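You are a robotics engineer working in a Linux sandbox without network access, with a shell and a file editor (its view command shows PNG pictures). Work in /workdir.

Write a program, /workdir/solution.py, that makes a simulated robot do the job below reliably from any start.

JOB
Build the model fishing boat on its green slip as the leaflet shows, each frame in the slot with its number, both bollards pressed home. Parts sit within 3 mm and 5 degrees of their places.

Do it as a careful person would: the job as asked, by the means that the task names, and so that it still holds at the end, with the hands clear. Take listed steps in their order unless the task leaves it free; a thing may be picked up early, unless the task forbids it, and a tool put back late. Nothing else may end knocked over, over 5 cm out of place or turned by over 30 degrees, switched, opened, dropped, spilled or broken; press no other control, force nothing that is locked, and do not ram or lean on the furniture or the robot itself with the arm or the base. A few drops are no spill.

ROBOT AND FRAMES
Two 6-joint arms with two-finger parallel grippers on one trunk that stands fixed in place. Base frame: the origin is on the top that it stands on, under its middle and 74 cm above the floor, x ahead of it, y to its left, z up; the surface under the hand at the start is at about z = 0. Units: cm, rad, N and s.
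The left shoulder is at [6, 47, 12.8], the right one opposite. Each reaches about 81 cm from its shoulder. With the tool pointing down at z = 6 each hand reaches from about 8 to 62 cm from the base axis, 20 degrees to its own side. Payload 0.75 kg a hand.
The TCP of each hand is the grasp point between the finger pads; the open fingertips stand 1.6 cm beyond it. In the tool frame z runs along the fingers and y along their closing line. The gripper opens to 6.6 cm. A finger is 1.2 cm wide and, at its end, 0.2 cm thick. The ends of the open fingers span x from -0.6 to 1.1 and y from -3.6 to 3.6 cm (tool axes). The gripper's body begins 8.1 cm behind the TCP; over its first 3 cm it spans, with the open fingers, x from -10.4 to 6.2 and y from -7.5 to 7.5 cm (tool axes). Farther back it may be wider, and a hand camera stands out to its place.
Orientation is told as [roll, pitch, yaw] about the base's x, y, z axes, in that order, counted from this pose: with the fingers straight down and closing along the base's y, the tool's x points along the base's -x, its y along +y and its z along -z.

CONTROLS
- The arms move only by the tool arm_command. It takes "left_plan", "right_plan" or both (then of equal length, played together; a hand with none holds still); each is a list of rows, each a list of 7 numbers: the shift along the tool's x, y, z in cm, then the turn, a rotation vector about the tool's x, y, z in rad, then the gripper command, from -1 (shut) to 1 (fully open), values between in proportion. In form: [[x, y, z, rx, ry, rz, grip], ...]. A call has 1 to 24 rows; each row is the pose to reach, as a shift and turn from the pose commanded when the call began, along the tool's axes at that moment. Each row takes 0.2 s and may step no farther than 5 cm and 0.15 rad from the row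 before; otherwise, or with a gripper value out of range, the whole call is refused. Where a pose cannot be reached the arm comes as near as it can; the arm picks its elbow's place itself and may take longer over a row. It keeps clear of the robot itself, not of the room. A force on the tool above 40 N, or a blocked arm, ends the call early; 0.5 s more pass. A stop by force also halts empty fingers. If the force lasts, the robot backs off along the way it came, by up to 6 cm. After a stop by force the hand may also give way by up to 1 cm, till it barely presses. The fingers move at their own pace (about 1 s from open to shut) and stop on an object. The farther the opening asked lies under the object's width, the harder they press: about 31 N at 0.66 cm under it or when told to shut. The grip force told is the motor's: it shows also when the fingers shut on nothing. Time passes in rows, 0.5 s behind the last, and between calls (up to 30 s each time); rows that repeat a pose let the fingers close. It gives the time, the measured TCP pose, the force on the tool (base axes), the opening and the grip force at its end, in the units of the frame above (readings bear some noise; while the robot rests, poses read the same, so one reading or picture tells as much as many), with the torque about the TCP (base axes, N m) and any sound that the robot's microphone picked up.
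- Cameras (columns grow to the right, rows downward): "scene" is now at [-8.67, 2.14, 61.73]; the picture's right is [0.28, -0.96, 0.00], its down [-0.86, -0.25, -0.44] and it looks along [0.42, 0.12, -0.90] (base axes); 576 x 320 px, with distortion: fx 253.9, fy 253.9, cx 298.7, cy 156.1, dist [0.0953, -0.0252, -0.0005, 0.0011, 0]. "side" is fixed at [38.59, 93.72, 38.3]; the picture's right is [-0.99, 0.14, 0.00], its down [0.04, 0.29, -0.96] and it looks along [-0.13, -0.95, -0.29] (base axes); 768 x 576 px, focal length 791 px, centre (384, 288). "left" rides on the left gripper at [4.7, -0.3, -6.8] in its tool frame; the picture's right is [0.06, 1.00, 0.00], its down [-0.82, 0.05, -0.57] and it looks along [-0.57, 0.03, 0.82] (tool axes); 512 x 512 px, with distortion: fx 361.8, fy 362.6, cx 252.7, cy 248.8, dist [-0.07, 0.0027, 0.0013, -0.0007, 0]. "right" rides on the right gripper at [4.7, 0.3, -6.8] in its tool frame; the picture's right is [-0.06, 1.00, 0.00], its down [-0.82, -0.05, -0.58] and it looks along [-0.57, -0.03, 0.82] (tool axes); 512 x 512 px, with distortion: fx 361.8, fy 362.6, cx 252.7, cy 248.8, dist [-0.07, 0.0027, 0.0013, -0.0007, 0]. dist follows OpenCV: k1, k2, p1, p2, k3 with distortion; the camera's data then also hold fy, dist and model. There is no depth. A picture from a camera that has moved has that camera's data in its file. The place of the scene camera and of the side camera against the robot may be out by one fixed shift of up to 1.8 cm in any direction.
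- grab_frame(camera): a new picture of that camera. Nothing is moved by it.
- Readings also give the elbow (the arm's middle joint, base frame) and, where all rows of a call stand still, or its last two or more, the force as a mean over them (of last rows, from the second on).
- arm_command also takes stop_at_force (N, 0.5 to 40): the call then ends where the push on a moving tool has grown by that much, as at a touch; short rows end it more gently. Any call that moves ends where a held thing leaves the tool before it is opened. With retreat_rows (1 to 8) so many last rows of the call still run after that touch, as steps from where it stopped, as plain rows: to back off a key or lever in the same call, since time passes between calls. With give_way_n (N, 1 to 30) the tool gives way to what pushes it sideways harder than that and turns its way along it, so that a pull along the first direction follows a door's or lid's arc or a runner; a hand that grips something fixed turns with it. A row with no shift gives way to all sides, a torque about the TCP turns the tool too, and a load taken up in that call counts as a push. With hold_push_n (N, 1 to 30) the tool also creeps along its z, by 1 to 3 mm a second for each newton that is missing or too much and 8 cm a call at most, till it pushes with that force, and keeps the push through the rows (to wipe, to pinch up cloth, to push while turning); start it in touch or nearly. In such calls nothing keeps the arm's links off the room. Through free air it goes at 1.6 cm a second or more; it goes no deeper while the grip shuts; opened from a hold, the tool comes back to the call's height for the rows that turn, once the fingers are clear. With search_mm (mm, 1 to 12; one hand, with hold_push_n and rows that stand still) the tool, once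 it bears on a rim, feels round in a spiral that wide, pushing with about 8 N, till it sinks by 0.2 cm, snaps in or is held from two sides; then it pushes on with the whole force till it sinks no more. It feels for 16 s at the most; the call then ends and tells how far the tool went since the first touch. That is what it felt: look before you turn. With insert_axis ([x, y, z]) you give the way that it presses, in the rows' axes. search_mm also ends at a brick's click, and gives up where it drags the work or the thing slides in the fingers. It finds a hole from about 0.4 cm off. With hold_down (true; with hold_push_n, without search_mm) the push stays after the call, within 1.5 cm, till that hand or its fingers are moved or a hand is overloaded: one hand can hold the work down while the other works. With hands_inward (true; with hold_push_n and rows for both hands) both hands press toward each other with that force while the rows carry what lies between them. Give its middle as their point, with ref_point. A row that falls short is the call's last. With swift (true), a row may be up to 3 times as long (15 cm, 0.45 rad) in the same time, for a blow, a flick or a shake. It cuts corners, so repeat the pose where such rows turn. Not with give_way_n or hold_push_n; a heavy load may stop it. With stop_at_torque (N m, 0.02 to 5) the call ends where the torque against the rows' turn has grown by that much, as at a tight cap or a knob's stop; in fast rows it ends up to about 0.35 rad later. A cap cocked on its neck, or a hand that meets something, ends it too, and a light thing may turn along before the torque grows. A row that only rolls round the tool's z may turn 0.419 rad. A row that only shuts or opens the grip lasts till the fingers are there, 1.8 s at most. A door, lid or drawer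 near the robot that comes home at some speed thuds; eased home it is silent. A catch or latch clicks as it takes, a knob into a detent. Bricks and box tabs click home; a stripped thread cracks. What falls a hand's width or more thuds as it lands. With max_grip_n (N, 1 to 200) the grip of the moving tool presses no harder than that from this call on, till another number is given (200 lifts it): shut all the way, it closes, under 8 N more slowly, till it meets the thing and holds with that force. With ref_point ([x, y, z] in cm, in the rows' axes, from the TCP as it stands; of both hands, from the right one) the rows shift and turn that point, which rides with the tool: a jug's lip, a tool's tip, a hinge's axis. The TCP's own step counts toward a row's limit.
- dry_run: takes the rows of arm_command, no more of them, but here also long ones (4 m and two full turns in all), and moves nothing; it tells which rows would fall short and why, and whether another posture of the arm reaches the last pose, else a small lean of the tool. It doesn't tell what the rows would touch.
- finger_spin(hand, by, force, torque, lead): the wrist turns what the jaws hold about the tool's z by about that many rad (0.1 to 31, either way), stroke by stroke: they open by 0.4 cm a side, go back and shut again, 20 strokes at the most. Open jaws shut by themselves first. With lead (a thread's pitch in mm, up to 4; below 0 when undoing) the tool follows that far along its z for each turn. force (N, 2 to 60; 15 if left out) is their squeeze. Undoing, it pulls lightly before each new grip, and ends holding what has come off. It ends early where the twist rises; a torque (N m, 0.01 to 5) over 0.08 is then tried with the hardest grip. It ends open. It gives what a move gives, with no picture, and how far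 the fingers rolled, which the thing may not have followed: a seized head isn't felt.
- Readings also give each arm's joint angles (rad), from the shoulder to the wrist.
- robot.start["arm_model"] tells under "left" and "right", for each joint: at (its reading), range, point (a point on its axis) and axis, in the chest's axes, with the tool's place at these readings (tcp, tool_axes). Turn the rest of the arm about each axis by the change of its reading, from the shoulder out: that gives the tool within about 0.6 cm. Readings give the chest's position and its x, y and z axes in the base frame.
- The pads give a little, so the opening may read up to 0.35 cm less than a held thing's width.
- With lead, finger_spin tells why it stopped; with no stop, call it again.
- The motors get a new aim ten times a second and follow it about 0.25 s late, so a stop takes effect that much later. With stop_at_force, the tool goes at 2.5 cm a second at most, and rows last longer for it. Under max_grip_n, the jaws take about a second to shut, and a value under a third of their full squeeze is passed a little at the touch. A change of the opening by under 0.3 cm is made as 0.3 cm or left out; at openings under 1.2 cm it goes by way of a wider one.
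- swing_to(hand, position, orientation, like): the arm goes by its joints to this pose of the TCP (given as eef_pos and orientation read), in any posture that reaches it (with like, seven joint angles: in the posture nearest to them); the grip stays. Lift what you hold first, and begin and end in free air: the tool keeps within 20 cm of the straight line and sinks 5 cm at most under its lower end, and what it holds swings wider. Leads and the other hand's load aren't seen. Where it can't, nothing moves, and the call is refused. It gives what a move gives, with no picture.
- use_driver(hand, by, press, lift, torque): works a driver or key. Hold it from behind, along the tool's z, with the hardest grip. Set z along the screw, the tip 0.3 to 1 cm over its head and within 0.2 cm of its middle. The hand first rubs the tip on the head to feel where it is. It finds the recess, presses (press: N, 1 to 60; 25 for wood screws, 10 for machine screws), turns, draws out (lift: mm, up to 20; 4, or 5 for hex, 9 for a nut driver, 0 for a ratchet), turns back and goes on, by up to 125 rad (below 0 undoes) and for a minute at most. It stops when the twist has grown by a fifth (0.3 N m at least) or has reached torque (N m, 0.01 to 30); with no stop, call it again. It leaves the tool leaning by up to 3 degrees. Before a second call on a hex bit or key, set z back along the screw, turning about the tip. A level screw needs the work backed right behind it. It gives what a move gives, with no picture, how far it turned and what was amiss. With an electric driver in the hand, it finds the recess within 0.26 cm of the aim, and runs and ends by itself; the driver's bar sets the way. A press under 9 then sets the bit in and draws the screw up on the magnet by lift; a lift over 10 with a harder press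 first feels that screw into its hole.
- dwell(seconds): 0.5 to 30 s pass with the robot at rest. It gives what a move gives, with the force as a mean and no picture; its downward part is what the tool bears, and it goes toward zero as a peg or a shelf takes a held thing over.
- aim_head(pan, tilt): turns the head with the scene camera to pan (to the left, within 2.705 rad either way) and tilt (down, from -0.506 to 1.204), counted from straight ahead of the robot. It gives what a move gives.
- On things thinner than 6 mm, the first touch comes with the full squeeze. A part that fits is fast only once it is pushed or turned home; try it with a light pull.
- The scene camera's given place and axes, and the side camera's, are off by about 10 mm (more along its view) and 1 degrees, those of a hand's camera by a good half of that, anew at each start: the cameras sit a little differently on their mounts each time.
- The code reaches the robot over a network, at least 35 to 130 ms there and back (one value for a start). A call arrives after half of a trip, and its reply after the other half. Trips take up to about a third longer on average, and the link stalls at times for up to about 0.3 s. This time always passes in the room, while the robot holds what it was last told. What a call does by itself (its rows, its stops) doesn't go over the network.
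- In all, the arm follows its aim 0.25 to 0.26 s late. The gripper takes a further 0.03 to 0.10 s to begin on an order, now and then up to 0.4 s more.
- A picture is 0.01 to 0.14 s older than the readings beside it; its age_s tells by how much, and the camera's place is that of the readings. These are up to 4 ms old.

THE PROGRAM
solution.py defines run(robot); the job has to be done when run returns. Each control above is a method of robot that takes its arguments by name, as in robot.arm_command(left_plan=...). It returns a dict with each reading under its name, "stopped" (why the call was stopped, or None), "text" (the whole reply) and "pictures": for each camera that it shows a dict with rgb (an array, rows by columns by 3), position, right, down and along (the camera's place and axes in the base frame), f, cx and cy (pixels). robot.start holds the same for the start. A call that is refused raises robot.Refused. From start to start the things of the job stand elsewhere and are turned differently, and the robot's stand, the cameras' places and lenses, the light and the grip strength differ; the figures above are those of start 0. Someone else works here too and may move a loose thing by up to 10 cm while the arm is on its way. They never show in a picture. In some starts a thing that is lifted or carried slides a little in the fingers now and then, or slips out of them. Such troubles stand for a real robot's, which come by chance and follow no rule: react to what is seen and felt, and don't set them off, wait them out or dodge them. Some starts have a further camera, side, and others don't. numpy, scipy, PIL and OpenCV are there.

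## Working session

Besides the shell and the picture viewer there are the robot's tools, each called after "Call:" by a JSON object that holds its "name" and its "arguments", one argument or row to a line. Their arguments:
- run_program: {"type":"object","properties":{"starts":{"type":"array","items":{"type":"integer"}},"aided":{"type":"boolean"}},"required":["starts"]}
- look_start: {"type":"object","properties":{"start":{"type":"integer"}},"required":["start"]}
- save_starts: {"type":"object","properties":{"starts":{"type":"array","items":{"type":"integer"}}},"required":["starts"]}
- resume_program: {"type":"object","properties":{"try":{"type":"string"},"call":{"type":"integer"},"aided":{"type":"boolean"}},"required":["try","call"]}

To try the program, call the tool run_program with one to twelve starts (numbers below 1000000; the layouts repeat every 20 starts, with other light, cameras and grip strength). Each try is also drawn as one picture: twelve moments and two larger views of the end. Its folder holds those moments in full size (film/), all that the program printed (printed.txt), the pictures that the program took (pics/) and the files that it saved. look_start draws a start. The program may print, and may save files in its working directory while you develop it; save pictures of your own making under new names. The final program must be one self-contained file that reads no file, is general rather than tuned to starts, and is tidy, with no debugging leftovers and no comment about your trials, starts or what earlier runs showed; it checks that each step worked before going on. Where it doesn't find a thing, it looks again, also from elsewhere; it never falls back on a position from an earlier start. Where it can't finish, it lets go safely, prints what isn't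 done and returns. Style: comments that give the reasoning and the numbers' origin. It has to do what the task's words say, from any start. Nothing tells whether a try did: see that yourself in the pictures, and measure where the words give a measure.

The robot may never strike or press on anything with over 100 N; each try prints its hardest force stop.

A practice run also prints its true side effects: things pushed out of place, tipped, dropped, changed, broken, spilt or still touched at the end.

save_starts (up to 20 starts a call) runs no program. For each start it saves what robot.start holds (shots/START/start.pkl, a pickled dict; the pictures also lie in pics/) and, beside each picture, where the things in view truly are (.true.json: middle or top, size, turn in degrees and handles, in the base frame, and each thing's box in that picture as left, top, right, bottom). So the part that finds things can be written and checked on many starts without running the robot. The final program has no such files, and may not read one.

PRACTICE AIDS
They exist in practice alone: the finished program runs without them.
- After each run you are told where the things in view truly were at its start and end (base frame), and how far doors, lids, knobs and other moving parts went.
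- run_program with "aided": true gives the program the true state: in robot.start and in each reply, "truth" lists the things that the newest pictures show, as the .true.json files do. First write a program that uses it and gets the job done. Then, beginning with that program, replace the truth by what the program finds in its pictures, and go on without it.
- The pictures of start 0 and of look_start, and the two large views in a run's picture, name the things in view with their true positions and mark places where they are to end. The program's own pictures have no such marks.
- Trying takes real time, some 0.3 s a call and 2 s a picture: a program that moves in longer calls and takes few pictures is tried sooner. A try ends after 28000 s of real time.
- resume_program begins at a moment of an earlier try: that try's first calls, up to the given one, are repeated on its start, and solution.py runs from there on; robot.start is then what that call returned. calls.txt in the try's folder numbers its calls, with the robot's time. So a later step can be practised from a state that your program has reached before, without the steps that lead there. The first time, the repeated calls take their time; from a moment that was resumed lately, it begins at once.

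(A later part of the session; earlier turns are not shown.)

View /workdir/v/a.png

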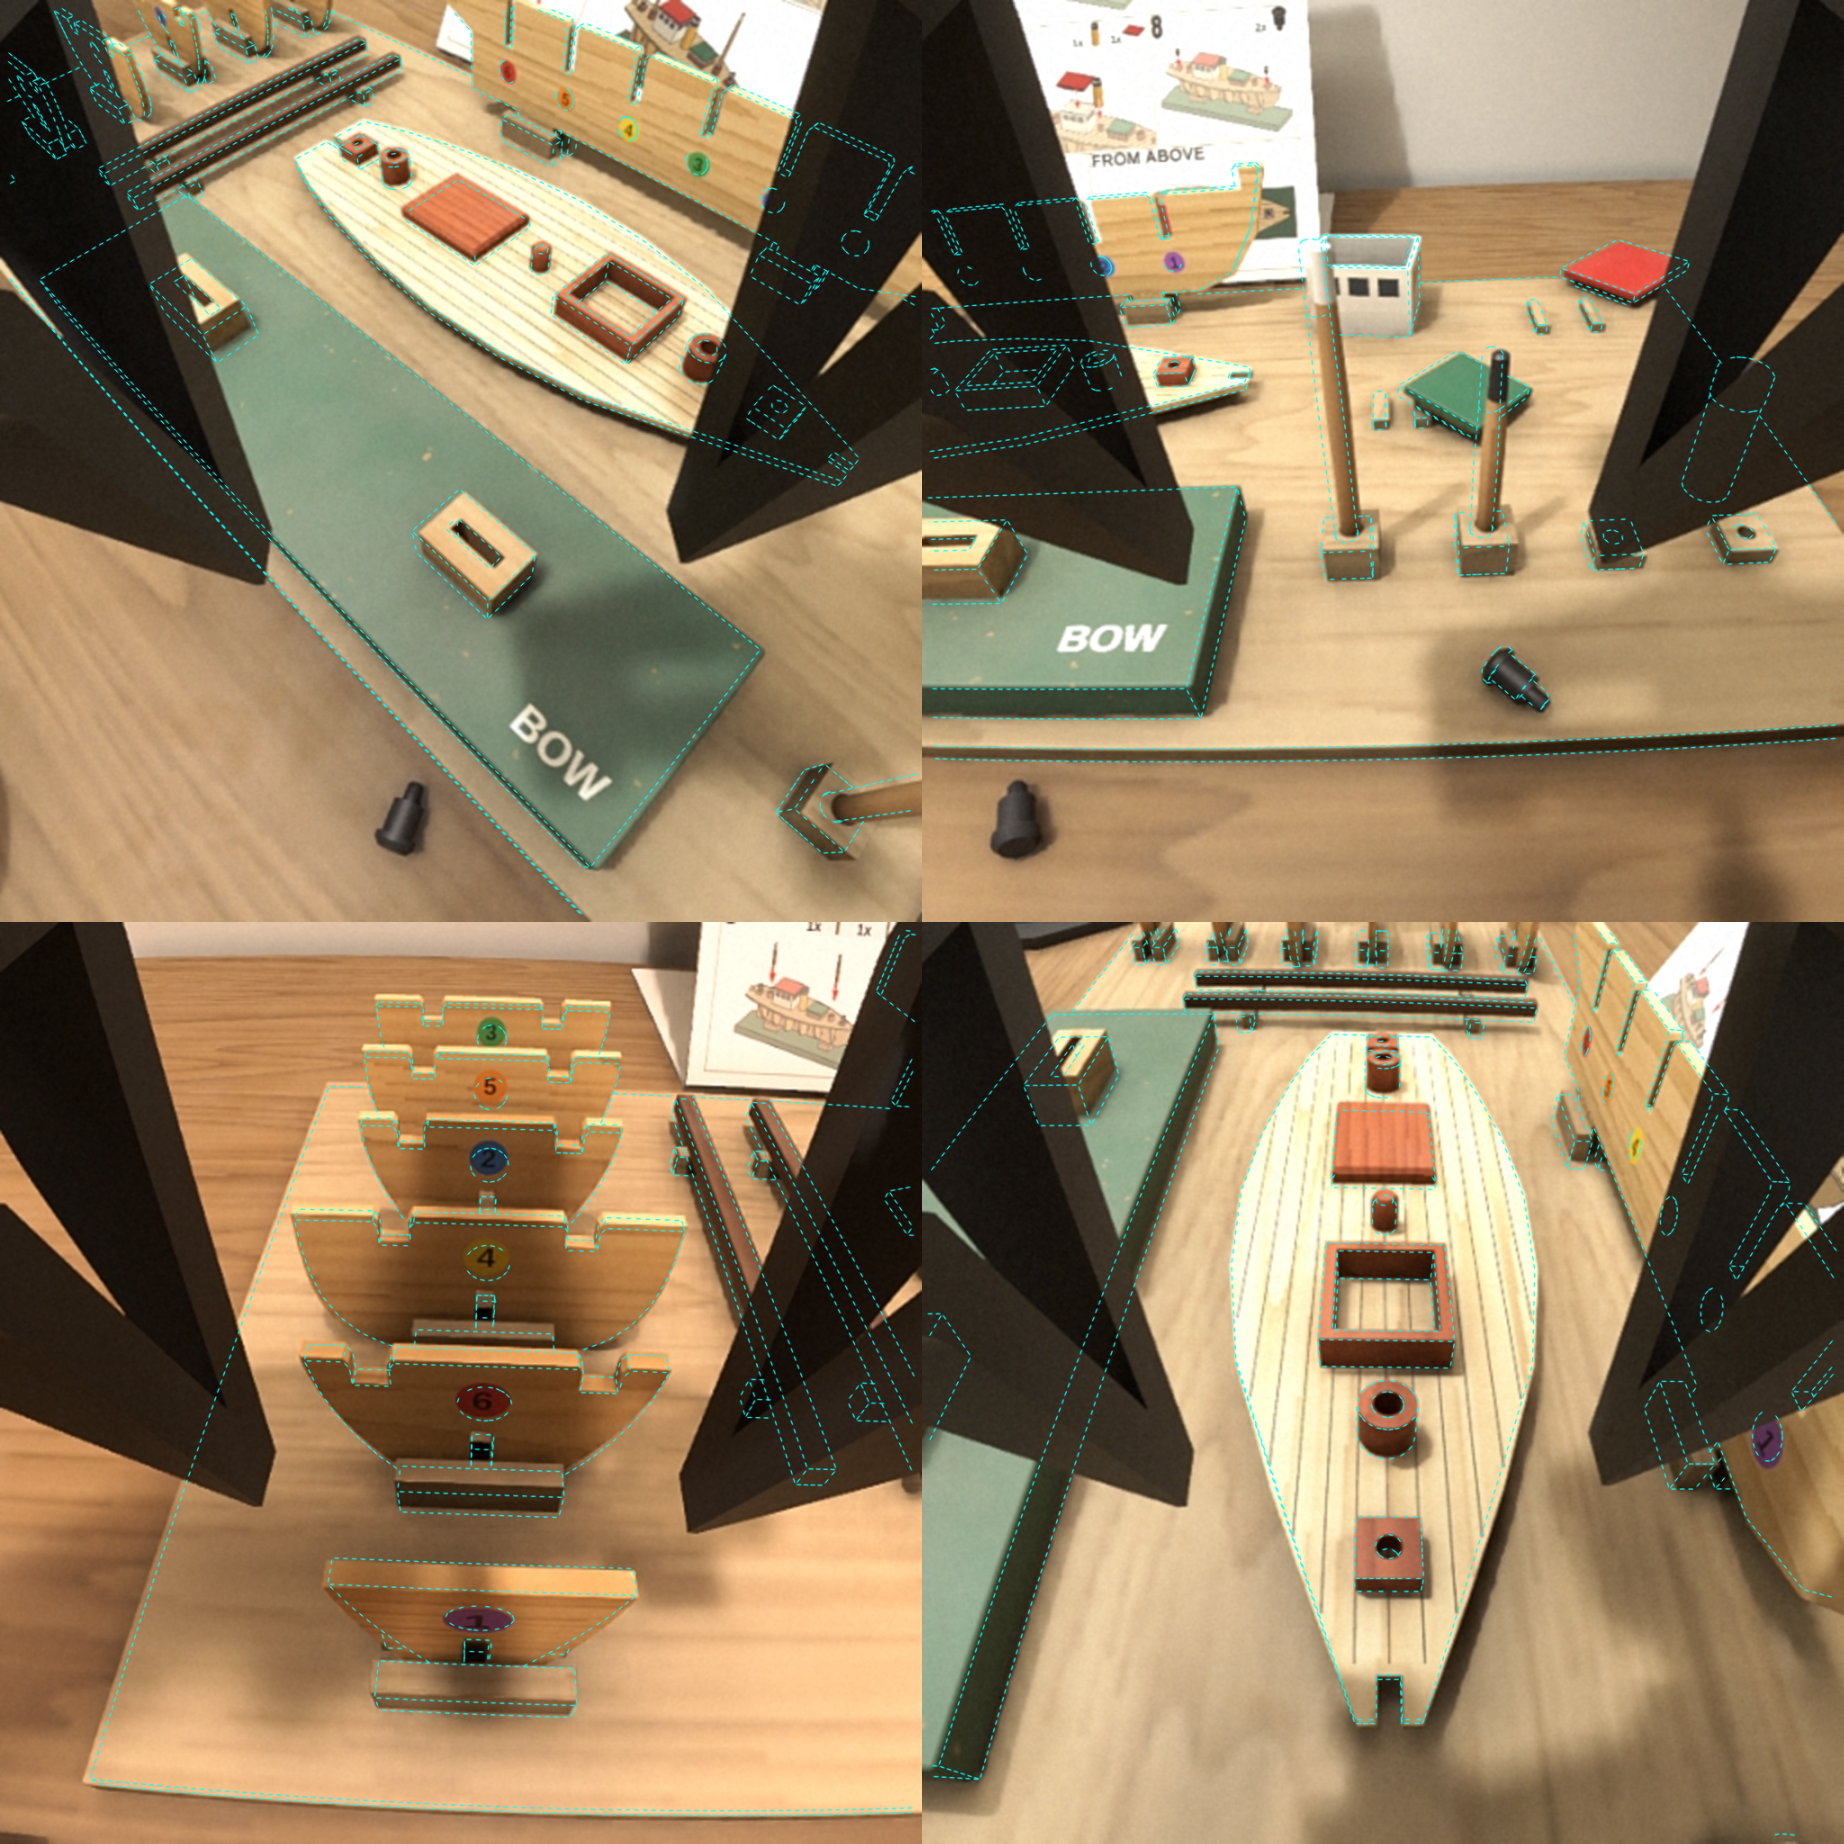

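```bash
cd /workdir && ls -la . src runs v | head -120 && cat src/kin.py
```

```text
.:
total 76
drwxr-xr-x  8 agent agent 4096 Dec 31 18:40 .
drwxr-xr-x 22 root  root  4096 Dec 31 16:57 ..
-rw-r--r--  1 agent agent 1390 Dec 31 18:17 base0.py
-rw-r--r--  1 agent agent 1750 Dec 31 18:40 batch.py
-rw-r--r--  1 agent agent  792 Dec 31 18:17 e1.py
-rw-r--r--  1 agent agent  904 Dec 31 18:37 hys.py
-rw-r--r--  1 agent agent 1578 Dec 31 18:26 kfit.py
-rw-r--r--  1 agent agent  634 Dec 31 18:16 mont.py
-rw-r--r--  1 agent agent 1162 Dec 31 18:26 ortho.py
drwxr-xr-x  2 agent agent 4096 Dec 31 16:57 pics
drwxr-xr-x  9 agent agent 4096 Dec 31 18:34 runs
-rw-r--r--  1 agent agent 2417 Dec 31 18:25 sfm.py
-rw-r--r--  1 agent agent 1835 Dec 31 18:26 sfm2.py
drwxr-xr-x 22 agent agent 4096 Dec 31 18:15 shots
-rw-r--r--  1 agent agent  388 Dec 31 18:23 show.py
-rw-r--r--  1 agent agent  887 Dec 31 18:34 solution.py
drwxr-xr-x  3 agent agent 4096 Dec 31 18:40 src
drwxr-xr-x  3 agent agent 4096 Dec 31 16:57 start0
drwxr-xr-x  2 agent agent 4096 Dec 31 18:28 v

runs:
total 36
drwxr-xr-x 9 agent agent 4096 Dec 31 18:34 .
drwxr-xr-x 8 agent agent 4096 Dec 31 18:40 ..
drwxr-xr-x 4 agent agent 4096 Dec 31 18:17 002_start0
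drwxr-xr-x 4 agent agent 4096 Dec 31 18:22 003_start5
drwxr-xr-x 4 agent agent 4096 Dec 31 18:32 004_start5
drwxr-xr-x 4 agent agent 4096 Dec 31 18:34 005_start26
drwxr-xr-x 4 agent agent 4096 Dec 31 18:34 005_start5
drwxr-xr-x 4 agent agent 4096 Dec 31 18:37 006_start26
drwxr-xr-x 4 agent agent 4096 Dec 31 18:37 006_start5

src:
total 48
drwxr-xr-x 3 agent agent 4096 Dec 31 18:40 .
drwxr-xr-x 8 agent agent 4096 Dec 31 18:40 ..
drwxr-xr-x 2 agent agent 4096 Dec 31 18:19 __pycache__
-rw-r--r-- 1 agent agent 2823 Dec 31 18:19 dev.py
-rw-r--r-- 1 agent agent 2531 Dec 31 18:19 kin.py
-rw-r--r-- 1 agent agent 5656 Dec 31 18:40 kit.py
-rw-r--r-- 1 agent agent 5001 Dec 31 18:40 mesh.py
-rw-r--r-- 1 agent agent 8561 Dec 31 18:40 sight.py

v:
total 49152
drwxr-xr-x 2 agent agent     4096 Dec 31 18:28 .
drwxr-xr-x 8 agent agent     4096 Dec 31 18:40 ..
-rw-r--r-- 1 agent agent    10362 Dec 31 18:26 C.pkl
-rw-r--r-- 1 agent agent    10362 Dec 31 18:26 C2.pkl
-rw-r--r-- 1 agent agent    10362 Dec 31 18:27 C3.pkl
-rw-r--r-- 1 agent agent    10362 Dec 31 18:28 C4.pkl
-rw-r--r-- 1 agent agent  4364475 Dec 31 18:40 a.png
-rw-r--r-- 1 agent agent  3495045 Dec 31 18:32 b.png
-rw-r--r-- 1 agent agent  3581825 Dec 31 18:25 c.png
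-rw-r--r-- 1 agent agent 38824538 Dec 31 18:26 match.pkl
import numpy as np
from scipy.spatial.transform import Rotation as Rot

EX, EY, EZ = np.eye(3)
DOWN = np.diag([-1.0, 1.0, -1.0])


def unit(v):
    v = np.asarray(v, float)
    return v / np.linalg.norm(v)


def rot(w):
    x, y, z = w
    a = np.sqrt(x * x + y * y + z * z)
    if a < 1e-12:
        return np.eye(3)
    K = np.array([[0, -z, y], [z, 0, -x], [-y, x, 0]]) / a
    return np.eye(3) + np.sin(a) * K + (1 - np.cos(a)) * K @ K


def rotvec(R):
    return Rot.from_matrix(R[:3, :3]).as_rotvec()


def pose(p=(0, 0, 0), R=None):
    T = np.eye(4)
    T[:3, 3] = p
    if R is not None:
        T[:3, :3] = R
    return T


def inv(T):
    return pose(-T[:3, :3].T @ T[:3, 3], T[:3, :3].T)


def apply(T, P):
    return np.asarray(P, float) @ T[:3, :3].T + T[:3, 3]


def axes(z, y):
    z = unit(z)
    y = unit(np.asarray(y, float) - z * np.dot(y, z))
    return np.column_stack([np.cross(y, z), y, z])


def read_pose(r, hand):
    return pose(r[hand + '_eef_pos'], Rot.from_euler('xyz', r[hand + '_orientation']).as_matrix() @ DOWN)


UPPER, BEND, FORE, HAND = 30.594, 0.1974, 30.0, 19.97
SH = {'left': np.array([6, 47, 12.8]), 'right': np.array([6, -47, 12.8])}
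SG = {'left': -1.0, 'right': 1.0}
LO = np.array([-3.05, -1.81, 0.035, -3.05, -1.83, -3.05])
HI = np.array([3.05, 1.22, 3.1, 3.05, 2.19, 3.05])
TOOL = np.diag([-1.0, 1.0, -1.0]) @ rot(EY * np.pi).T


def fk(hand, q, full=False):
    s = SG[hand]
    A = rot(EZ * s * q[0])
    elbow = SH[hand] + A @ rot(EY * (q[1] + BEND)) @ EZ * UPPER
    B = A @ rot(EY * (q[1] + q[2]))
    wrist = elbow + B[:, 2] * FORE
    C = B @ rot(EZ * s * q[3]) @ rot(EY * q[4]) @ rot(EZ * s * q[5])
    T = pose(wrist + C[:, 2] * HAND, C)
    return (T, elbow, wrist) if full else T


def ik(hand, T, reach=60.3):
    s = SG[hand]
    w = T[:3, 3] - T[:3, 2] * HAND - SH[hand]
    d = np.linalg.norm(w)
    if d > reach or d < 12:
        return None
    az = np.arctan2(w[1], w[0])
    lean = np.arctan2(np.hypot(w[0], w[1]), w[2])
    a = np.arccos((UPPER ** 2 + d * d - FORE ** 2) / (2 * UPPER * d))
    b = np.arccos((FORE ** 2 + d * d - UPPER ** 2) / (2 * FORE * d))
    q1 = lean - a - BEND
    M = (rot(EZ * az) @ rot(EY * (lean + b))).T @ T[:3, :3]
    q = np.array([s * az, q1, lean + b - q1, s * np.arctan2(M[1, 2], M[0, 2]),
                  np.arccos(np.clip(M[2, 2], -1, 1)), s * np.arctan2(M[2, 1], -M[2, 0])])
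    return q if np.all(q > LO) and np.all(q < HI) else None


def joints(r, hand):
    return np.delete(np.array(r[hand + '_joint angles'], float), 2)
```

```bash
cd /workdir && cat src/mesh.py src/kit.py
```

```text
import numpy as np
from kin import *

COLOURS = dict(table=(150, 112, 78), board=(200, 170, 125), ply=(215, 170, 105), deck=(235, 212, 160),
               redwood=(160, 72, 48), slip=(88, 122, 98), block=(220, 172, 118), walnut=(100, 62, 48),
               white=(235, 230, 222), glass=(50, 52, 54), roof=(200, 55, 48), hatch=(58, 112, 78),
               ochre=(190, 130, 30), black=(48, 46, 48), spar=(190, 135, 80), robot=(30, 27, 25), unknown=(0, 0, 0),
               dot1=(135, 65, 140), dot2=(55, 105, 175), dot3=(65, 140, 60), dot4=(225, 190, 40),
               dot5=(235, 120, 30), dot6=(200, 45, 30))
PAINT = {name: i for i, name in enumerate(COLOURS)}
LOG_COLOUR = np.log(np.array(list(COLOURS.values()), float) + 12)


def ears(poly):
    left = list(range(len(poly)))
    turn = lambda a, b, c: (b[0] - a[0]) * (c[1] - a[1]) - (b[1] - a[1]) * (c[0] - a[0])
    sense = np.sign(sum(turn(poly[0], poly[i], poly[i + 1]) for i in range(1, len(poly) - 1)))
    out = []
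    while len(left) > 3:
        best = None
        for k in range(len(left)):
            tri = [left[k - 1], left[k], left[(k + 1) % len(left)]]
            a, b, c = poly[tri]
            if sense * turn(a, b, c) <= 1e-7:
                continue
            rest = poly[[i for i in left if i not in tri]].T
            inside = np.min([sense * turn(a, b, rest), sense * turn(b, c, rest), sense * turn(c, a, rest)], 0) > -1e-7
            size = np.linalg.norm(a - c)
            if not inside.any() and (best is None or size < best[0]):
                best = size, k, tri
        if best is None:
            break
        out.append(best[2])
        del left[best[1]]
    return out + [left[:3]]


class Mesh:
    def __init__(self):
        self.V, self.F, self.paint, self.sure = np.zeros((0, 3)), [], [], []

    def loft(self, loops, paint, tube=False, sure=True):
        loops = np.array(loops, float)
        m, n = loops.shape[:2]
        paints = [paint] * m if isinstance(paint, str) else paint
        F, P = [], []
        for k in range(m if tube else m - 1):
            a, b = k * n, (k + 1) % m * n
            for i in range(n):
                j = (i + 1) % n
                F += [(a + i, a + j, b + j), (a + i, b + j, b + i)]
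                P += [paints[k]] * 2
        for k in () if tube else (0, m - 1):
            flat = np.delete(loops[k], np.argmin(np.ptp(loops[k], axis=0)), axis=1)
            for t in ears(flat) if k == 0 or m > 1 else []:
                F.append(tuple(k * n + i for i in (t[::-1] if k == 0 else t)))
                P.append(paints[max(k - 1, 0)])
        V, F = loops.reshape(-1, 3), np.array(F)
        if np.linalg.det(V[F]).sum() < 0:
            F = F[:, ::-1]
        self.F += list(F + len(self.V))
        self.V = np.vstack([self.V, V])
        self.paint += [PAINT[p] for p in P]
        self.sure += [sure] * len(F)
        return self

    def prism(self, outline, axis, lo, hi, paint, **kw):
        return self.loft([np.insert(np.array(outline, float), axis, h, axis=1) for h in (lo, hi)], paint, **kw)

    def box(self, x, y, dx, dy, lo, hi, paint, **kw):
        return self.prism(rect(dx, dy) + (x, y), 2, lo, hi, paint, **kw)

    def stack(self, x, y, levels, paint, **kw):
        return self.loft([np.insert(o + (x, y), 2, z, axis=1) for o, z in levels], paint, **kw)

    def turned(self, x, y, profile, paint, **kw):
        return self.stack(x, y, [(circle(r), z) for r, z in profile], paint, **kw)

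    def socket(self, x, y, outer, inner, lo, hi, paint):
        return self.stack(x, y, [(outer, lo), (outer, hi), (inner, hi), (inner, lo)], paint, tube=True)

    def done(self):
        self.F, self.paint, self.sure = np.array(self.F), np.array(self.paint), np.array(self.sure)
        a, b, c = self.V[self.F].transpose(1, 0, 2)
        N = np.cross(b - a, c - a)
        self.N = N / np.linalg.norm(N, axis=1, keepdims=True).clip(1e-9)
        beside = {}
        for f, tri in enumerate(self.F.tolist()):
            for k in range(3):
                beside.setdefault(tuple(sorted((tri[k], tri[k - 1]))), []).append(f)
        E = np.array([list(e) + f for e, f in beside.items() if len(f) == 2 and self.sure[f[0]]], int).reshape(-1, 4)
        flat = (self.N[E[:, 2]] * self.N[E[:, 3]]).sum(1)
        repainted = self.paint[E[:, 2]] != self.paint[E[:, 3]]
        keep = (flat < 0.9999) | repainted
        self.E, self.sharp = E[keep], ((flat < 0.6) | repainted)[keep]
        self.centre = (self.V.min(0) + self.V.max(0)) / 2
        self.radius = np.linalg.norm(self.V - self.centre, axis=1).max()
        return self


SIDES = 16


def circle(r):
    a = np.arange(SIDES) * 2 * np.pi / SIDES
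    return np.column_stack([np.cos(a), np.sin(a)]) * r * 1.01


def square(half):
    c = circle(1)
    return c / np.abs(c).max(1, keepdims=True) * half


def rect(dx, dy):
    return np.array([(1, 1), (-1, 1), (-1, -1), (1, -1)]) * (dx / 2, dy / 2)


def mirrored(half):
    return list(half) + [(-a, b) for a, b in half[::-1]]
from mesh import *
import json, os
D = dict(bx0=-5.5,bx1=26.5,by=42.0,slx=9.0,sly=36.0,slz=2.7,bkz=4.5,bkw=2.3,fby=-8.8,fbl=3.6,fsl=2.1,aby=8.5,abl=4.6,asl=3.1,sw=0.56,
  kx=23.3,krg=0.32,krw=0.8,krz=2.3,kral=4.2,krfl=3.0,frg=0.32,frw=0.8,frl=4.4,frz=2.0,ssx=6.8,ssw=0.8,ssl=1.6,
  mh=1.8,mhz=2.4,mhr=0.44,bh=1.8,bhz=1.7,bhr=0.35,hrx=11.5,hry0=-23.6,hry1=-25.6,hrl=2.4,rrx=20.5,rry0=-32.9,rry1=-36.1,rrl=3.2,rw=0.6,
  ksw=0.29,ksz=3.4,kc=0.15,kst=14.0,ksk=3.4,kst2=4.8,kpa=15.8,kpf=-15.75,kb1=-12.2,kb2y=-14.6,kb2z=1.1,kb3y=-16.2,kb3z=3.7,kb4y=-16.9,kb4z=6.0,kdz=2.0,kdr=0.62,tal=3.0,tfl=2.0,
  fsw=0.28,fsz=2.6,fny=2.65,fnw=0.45,fnz=4.4,fc=0.12,fdz=3.85,fdr=0.65,
  f1p=1.2,f2p=1.7,f3p=2.2,f4p=2.8,f5p=2.2,f6p=1.6,f1d=6.0,f2d=6.0,f3d=5.7,f4d=5.4,f5d=5.7,f6d=6.0,
  d0=0.75,d1y=-11.0,d1=2.95,d2=4.6,d3=5.35,d4=5.6,d5=5.25,d6=4.45,d7y=14.0,d7=3.7,d8=2.7,dnw=0.28,dna=15.75,dnf=-15.85,
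  pay=13.9,pfy=-13.1,pw=0.8,pz=1.2,pr=0.31,say=10.7,sfy=-9.3,sr=0.82,sri=0.43,sz=1.8,
  ply=5.2,plw=4.1,pll=5.3,plz=0.9,plc=0.15,pgy=0.05,pgr=0.42,pgz=1.6,pgc=0.12,cy=-4.6,cw=4.0,cl=4.4,ct=0.4,cz=1.6,
  wt=0.3,rz=0.6,rpw=4.1,rpl=5.3,hz=0.6,hpw=3.1,hpl=3.5,fur=0.95,fuz=4.6,
  bpr=0.3,bpz=0.75,bbr=0.5,bbz=1.75,bcr=0.65,bcz=2.1,mtr=0.3,mtz=2.0,mr=0.4)
if os.path.exists('/workdir/dims.json'): D.update(json.load(open('/workdir/dims.json')))
SLOT_Y = {n: -11.0 + 4.4 * (n - 1) for n in range(1, 7)}
FRAME_HALF = {1: 2.7, 2: 4.3, 3: 5.1, 4: 5.4, 5: 4.9, 6: 4.1}
RACK_ORDER = (1, 6, 4, 2, 5, 3)
def build(D):
    class d: pass
    for k,v in D.items(): setattr(d,k,v)
    M={}
    b=Mesh()
    b.box(10,0,160,160,-1,0,'table',sure=False)
    b.box((d.bx0+d.bx1)/2,0,d.bx1-d.bx0,2*d.by,0,0.9,'board')
    b.box(0,0,d.slx,d.sly,0.9,d.slz,'slip')
    b.socket(0,d.fby,rect(d.bkw,d.fbl),rect(d.sw,d.fsl),d.slz,d.bkz,'block')
    b.socket(0,d.aby,rect(d.bkw,d.abl),rect(d.sw,d.asl),d.slz,d.bkz,'block')
    for s in (-1,1):
        b.box(d.kx+s*(d.krg+d.krw/2),d.aby,d.krw,d.kral,0.9,d.krz,'board'); b.box(d.kx+s*(d.krg+d.krw/2),d.fby,d.krw,d.krfl,0.9,d.krz,'board')
        for k in range(6): b.box(-2.5+5.2*k+s*(d.frg+d.frw/2),33.5,d.frw,d.frl,0.9,d.frz,'board')
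        for y in (20.8,24.4): b.box(12.5+s*d.ssx,y,d.ssw,d.ssl,0.9,1.8,'board')
    for y in (-22.5,-27.5): b.socket(2,y,square(d.mh/2),circle(d.mhr),0.9,d.mhz,'board')
    for y in (-32.5,-37.5): b.socket(2,y,square(d.bh/2),circle(d.bhr),0.9,d.bhz,'board')
    for y in (d.hry0,d.hry1): b.box(d.hrx,y,d.hrl,d.rw,0.9,1.5,'board')
    for y in (d.rry0,d.rry1): b.box(d.rrx,y,d.rrl,d.rw,0.9,1.5,'board')
    M['board']=b
    # keel: origin on its underside amidships
    o=[(d.kst,0),(d.kst,d.ksk),(17.0,d.kst2),(17.0,7.05),(16.85,7.2),(d.kpa+.15,7.2),(d.kpa,7.05),(d.kpa,6)]
    for n in range(6,0,-1):
        y=SLOT_Y[n]; w=d.ksw; o+=[(y+w+d.kc,6),(y+w,6-d.kc*1.5),(y+w,d.ksz),(y-w,d.ksz),(y-w,6-d.kc*1.5),(y-w-d.kc,6)]
    o+=[(d.kpf,6),(d.kpf,7.05),(d.kpf-.15,7.2),(-17.05,7.2),(-17.2,7.05),(d.kb4y,d.kb4z),(d.kb3y,d.kb3z),(d.kb2y,d.kb2z),(d.kb1,0)]
    for y,l in ((d.fby,d.tfl),(d.aby,d.tal)): o+=[(y-l/2,0),(y-l/2,-1.6),(y-l/2+.2,-1.8),(y+l/2-.2,-1.8),(y+l/2,-1.6),(y+l/2,0)]
    k=Mesh().prism(o,0,-.25,.25,'ply')
    for n in range(1,7): k.prism(circle(d.kdr)+(SLOT_Y[n],d.kdz),0,-.26,.26,f'dot{n}')
    M['keel']=k
    for n in range(1,7):
        W=FRAME_HALF[n]; p=D[f'f{n}p']; dep=D[f'f{n}d']
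        half=[(d.fsw,d.fsz),(d.fsw,0.25),(d.fsw+.15,0)]+[(W*(1-((5.2-z)/dep)**p)**(1/p),z) for z in (0,.3,.8,1.5,2.4,3.3,4.2,5.2)]
        if n>1: half+=[(d.fny+d.fnw+d.fc,5.2),(d.fny+d.fnw,5.0),(d.fny+d.fnw,d.fnz),(d.fny-d.fnw,d.fnz),(d.fny-d.fnw,5.0),(d.fny-d.fnw-d.fc,5.2)]
        M[f'frame{n}']=Mesh().prism(mirrored(half),1,-.25,.25,'ply').prism(circle(d.fdr)+(0,d.fdz),1,-.26,.26,f'dot{n}')
    M['stringer']=Mesh().box(0,0,.8,20.4,0,.8,'walnut')
    half=[(d.dnw,d.dnf),(d.dnw,-16.8),(d.d0,-16.8),(d.d1,d.d1y),(d.d2,-6.6),(d.d3,-2.2),(d.d4,2.2),(d.d5,6.6),(d.d6,11),(d.d7,d.d7y),(d.d8,16.8),(d.dnw,16.8),(d.dnw,d.dna)]
    k=Mesh().prism(mirrored(half),2,0,.4,'deck')
    for y in (d.pay,d.pfy): k.socket(0,y,square(d.pw),circle(d.pr),.4,d.pz,'redwood')
    for y in (d.say,d.sfy): k.socket(0,y,circle(d.sr),circle(d.sri),.4,d.sz,'redwood')
    k.stack(0,d.ply,[(rect(d.plw,d.pll),.4),(rect(d.plw,d.pll),d.plz-d.plc),(rect(d.plw-2*d.plc,d.pll-2*d.plc),d.plz)],'redwood')
    k.turned(0,d.pgy,[(d.pgr,.4),(d.pgr,d.pgz-.2),(d.pgr-d.pgc,d.pgz)],'redwood')
    k.socket(0,d.cy,rect(d.cw,d.cl),rect(d.cw-2*d.ct,d.cl-2*d.ct),.4,d.cz,'redwood')
    M['deck']=k
    M['wheelhouse']=Mesh().socket(0,0,rect(4.8,6),rect(4.8-2*d.wt,6-2*d.wt),0,4.2,'white')
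    M['roof']=Mesh().box(0,0,5.4,6.6,d.rz,1.2,'roof').box(0,0,d.rpw,d.rpl,0,d.rz,'spar')
    M['hatch']=Mesh().box(0,0,4.4,4.8,d.hz,1.2,'hatch').box(0,0,d.hpw,d.hpl,0,d.hz,'spar')
    M['funnel']=Mesh().turned(0,0,[(d.fur,0),(d.fur,d.fuz),(1,d.fuz+.01),(1,5.7),(.9,5.8)],['ochre','black','black','black'])
    M['bollard']=Mesh().turned(0,0,[(d.bpr-.12,0),(d.bpr,.2),(d.bpr,d.bpz),(d.bbr,d.bpz),(d.bbr,d.bbz),(d.bcr,d.bbz),(d.bcr,d.bcz-.12),(d.bcr-.15,d.bcz)],'black')
    for name,h,tip in (('tall mast',12.5,'white'),('short mast',9.0,'black')):
        M[name]=Mesh().turned(0,0,[(d.mr-.12,0),(d.mr,.2),(d.mr,h*.5),(d.mtr+.03,h-d.mtz),(d.mtr,h-.1),(d.mtr-.08,h)],['spar','spar','spar',tip,tip])
    return M
def rest_poses():
    P={'keel':pose([D['kx'],0,2.7]),'deck':pose([13.7,0,1.8]),'tall mast':pose([2,-22.5,.9]),'short mast':pose([2,-27.5,.9])}
    for k,n in enumerate(RACK_ORDER): P[f'frame{n}']=pose([-2.5+5.2*k,33.5,.9],rot(EZ*np.pi/2))
    for k,y in enumerate((20.8,24.4)): P[f'stringer{k+1}']=pose([12.5,y,1.8],rot(EZ*np.pi/2))
    return P
```

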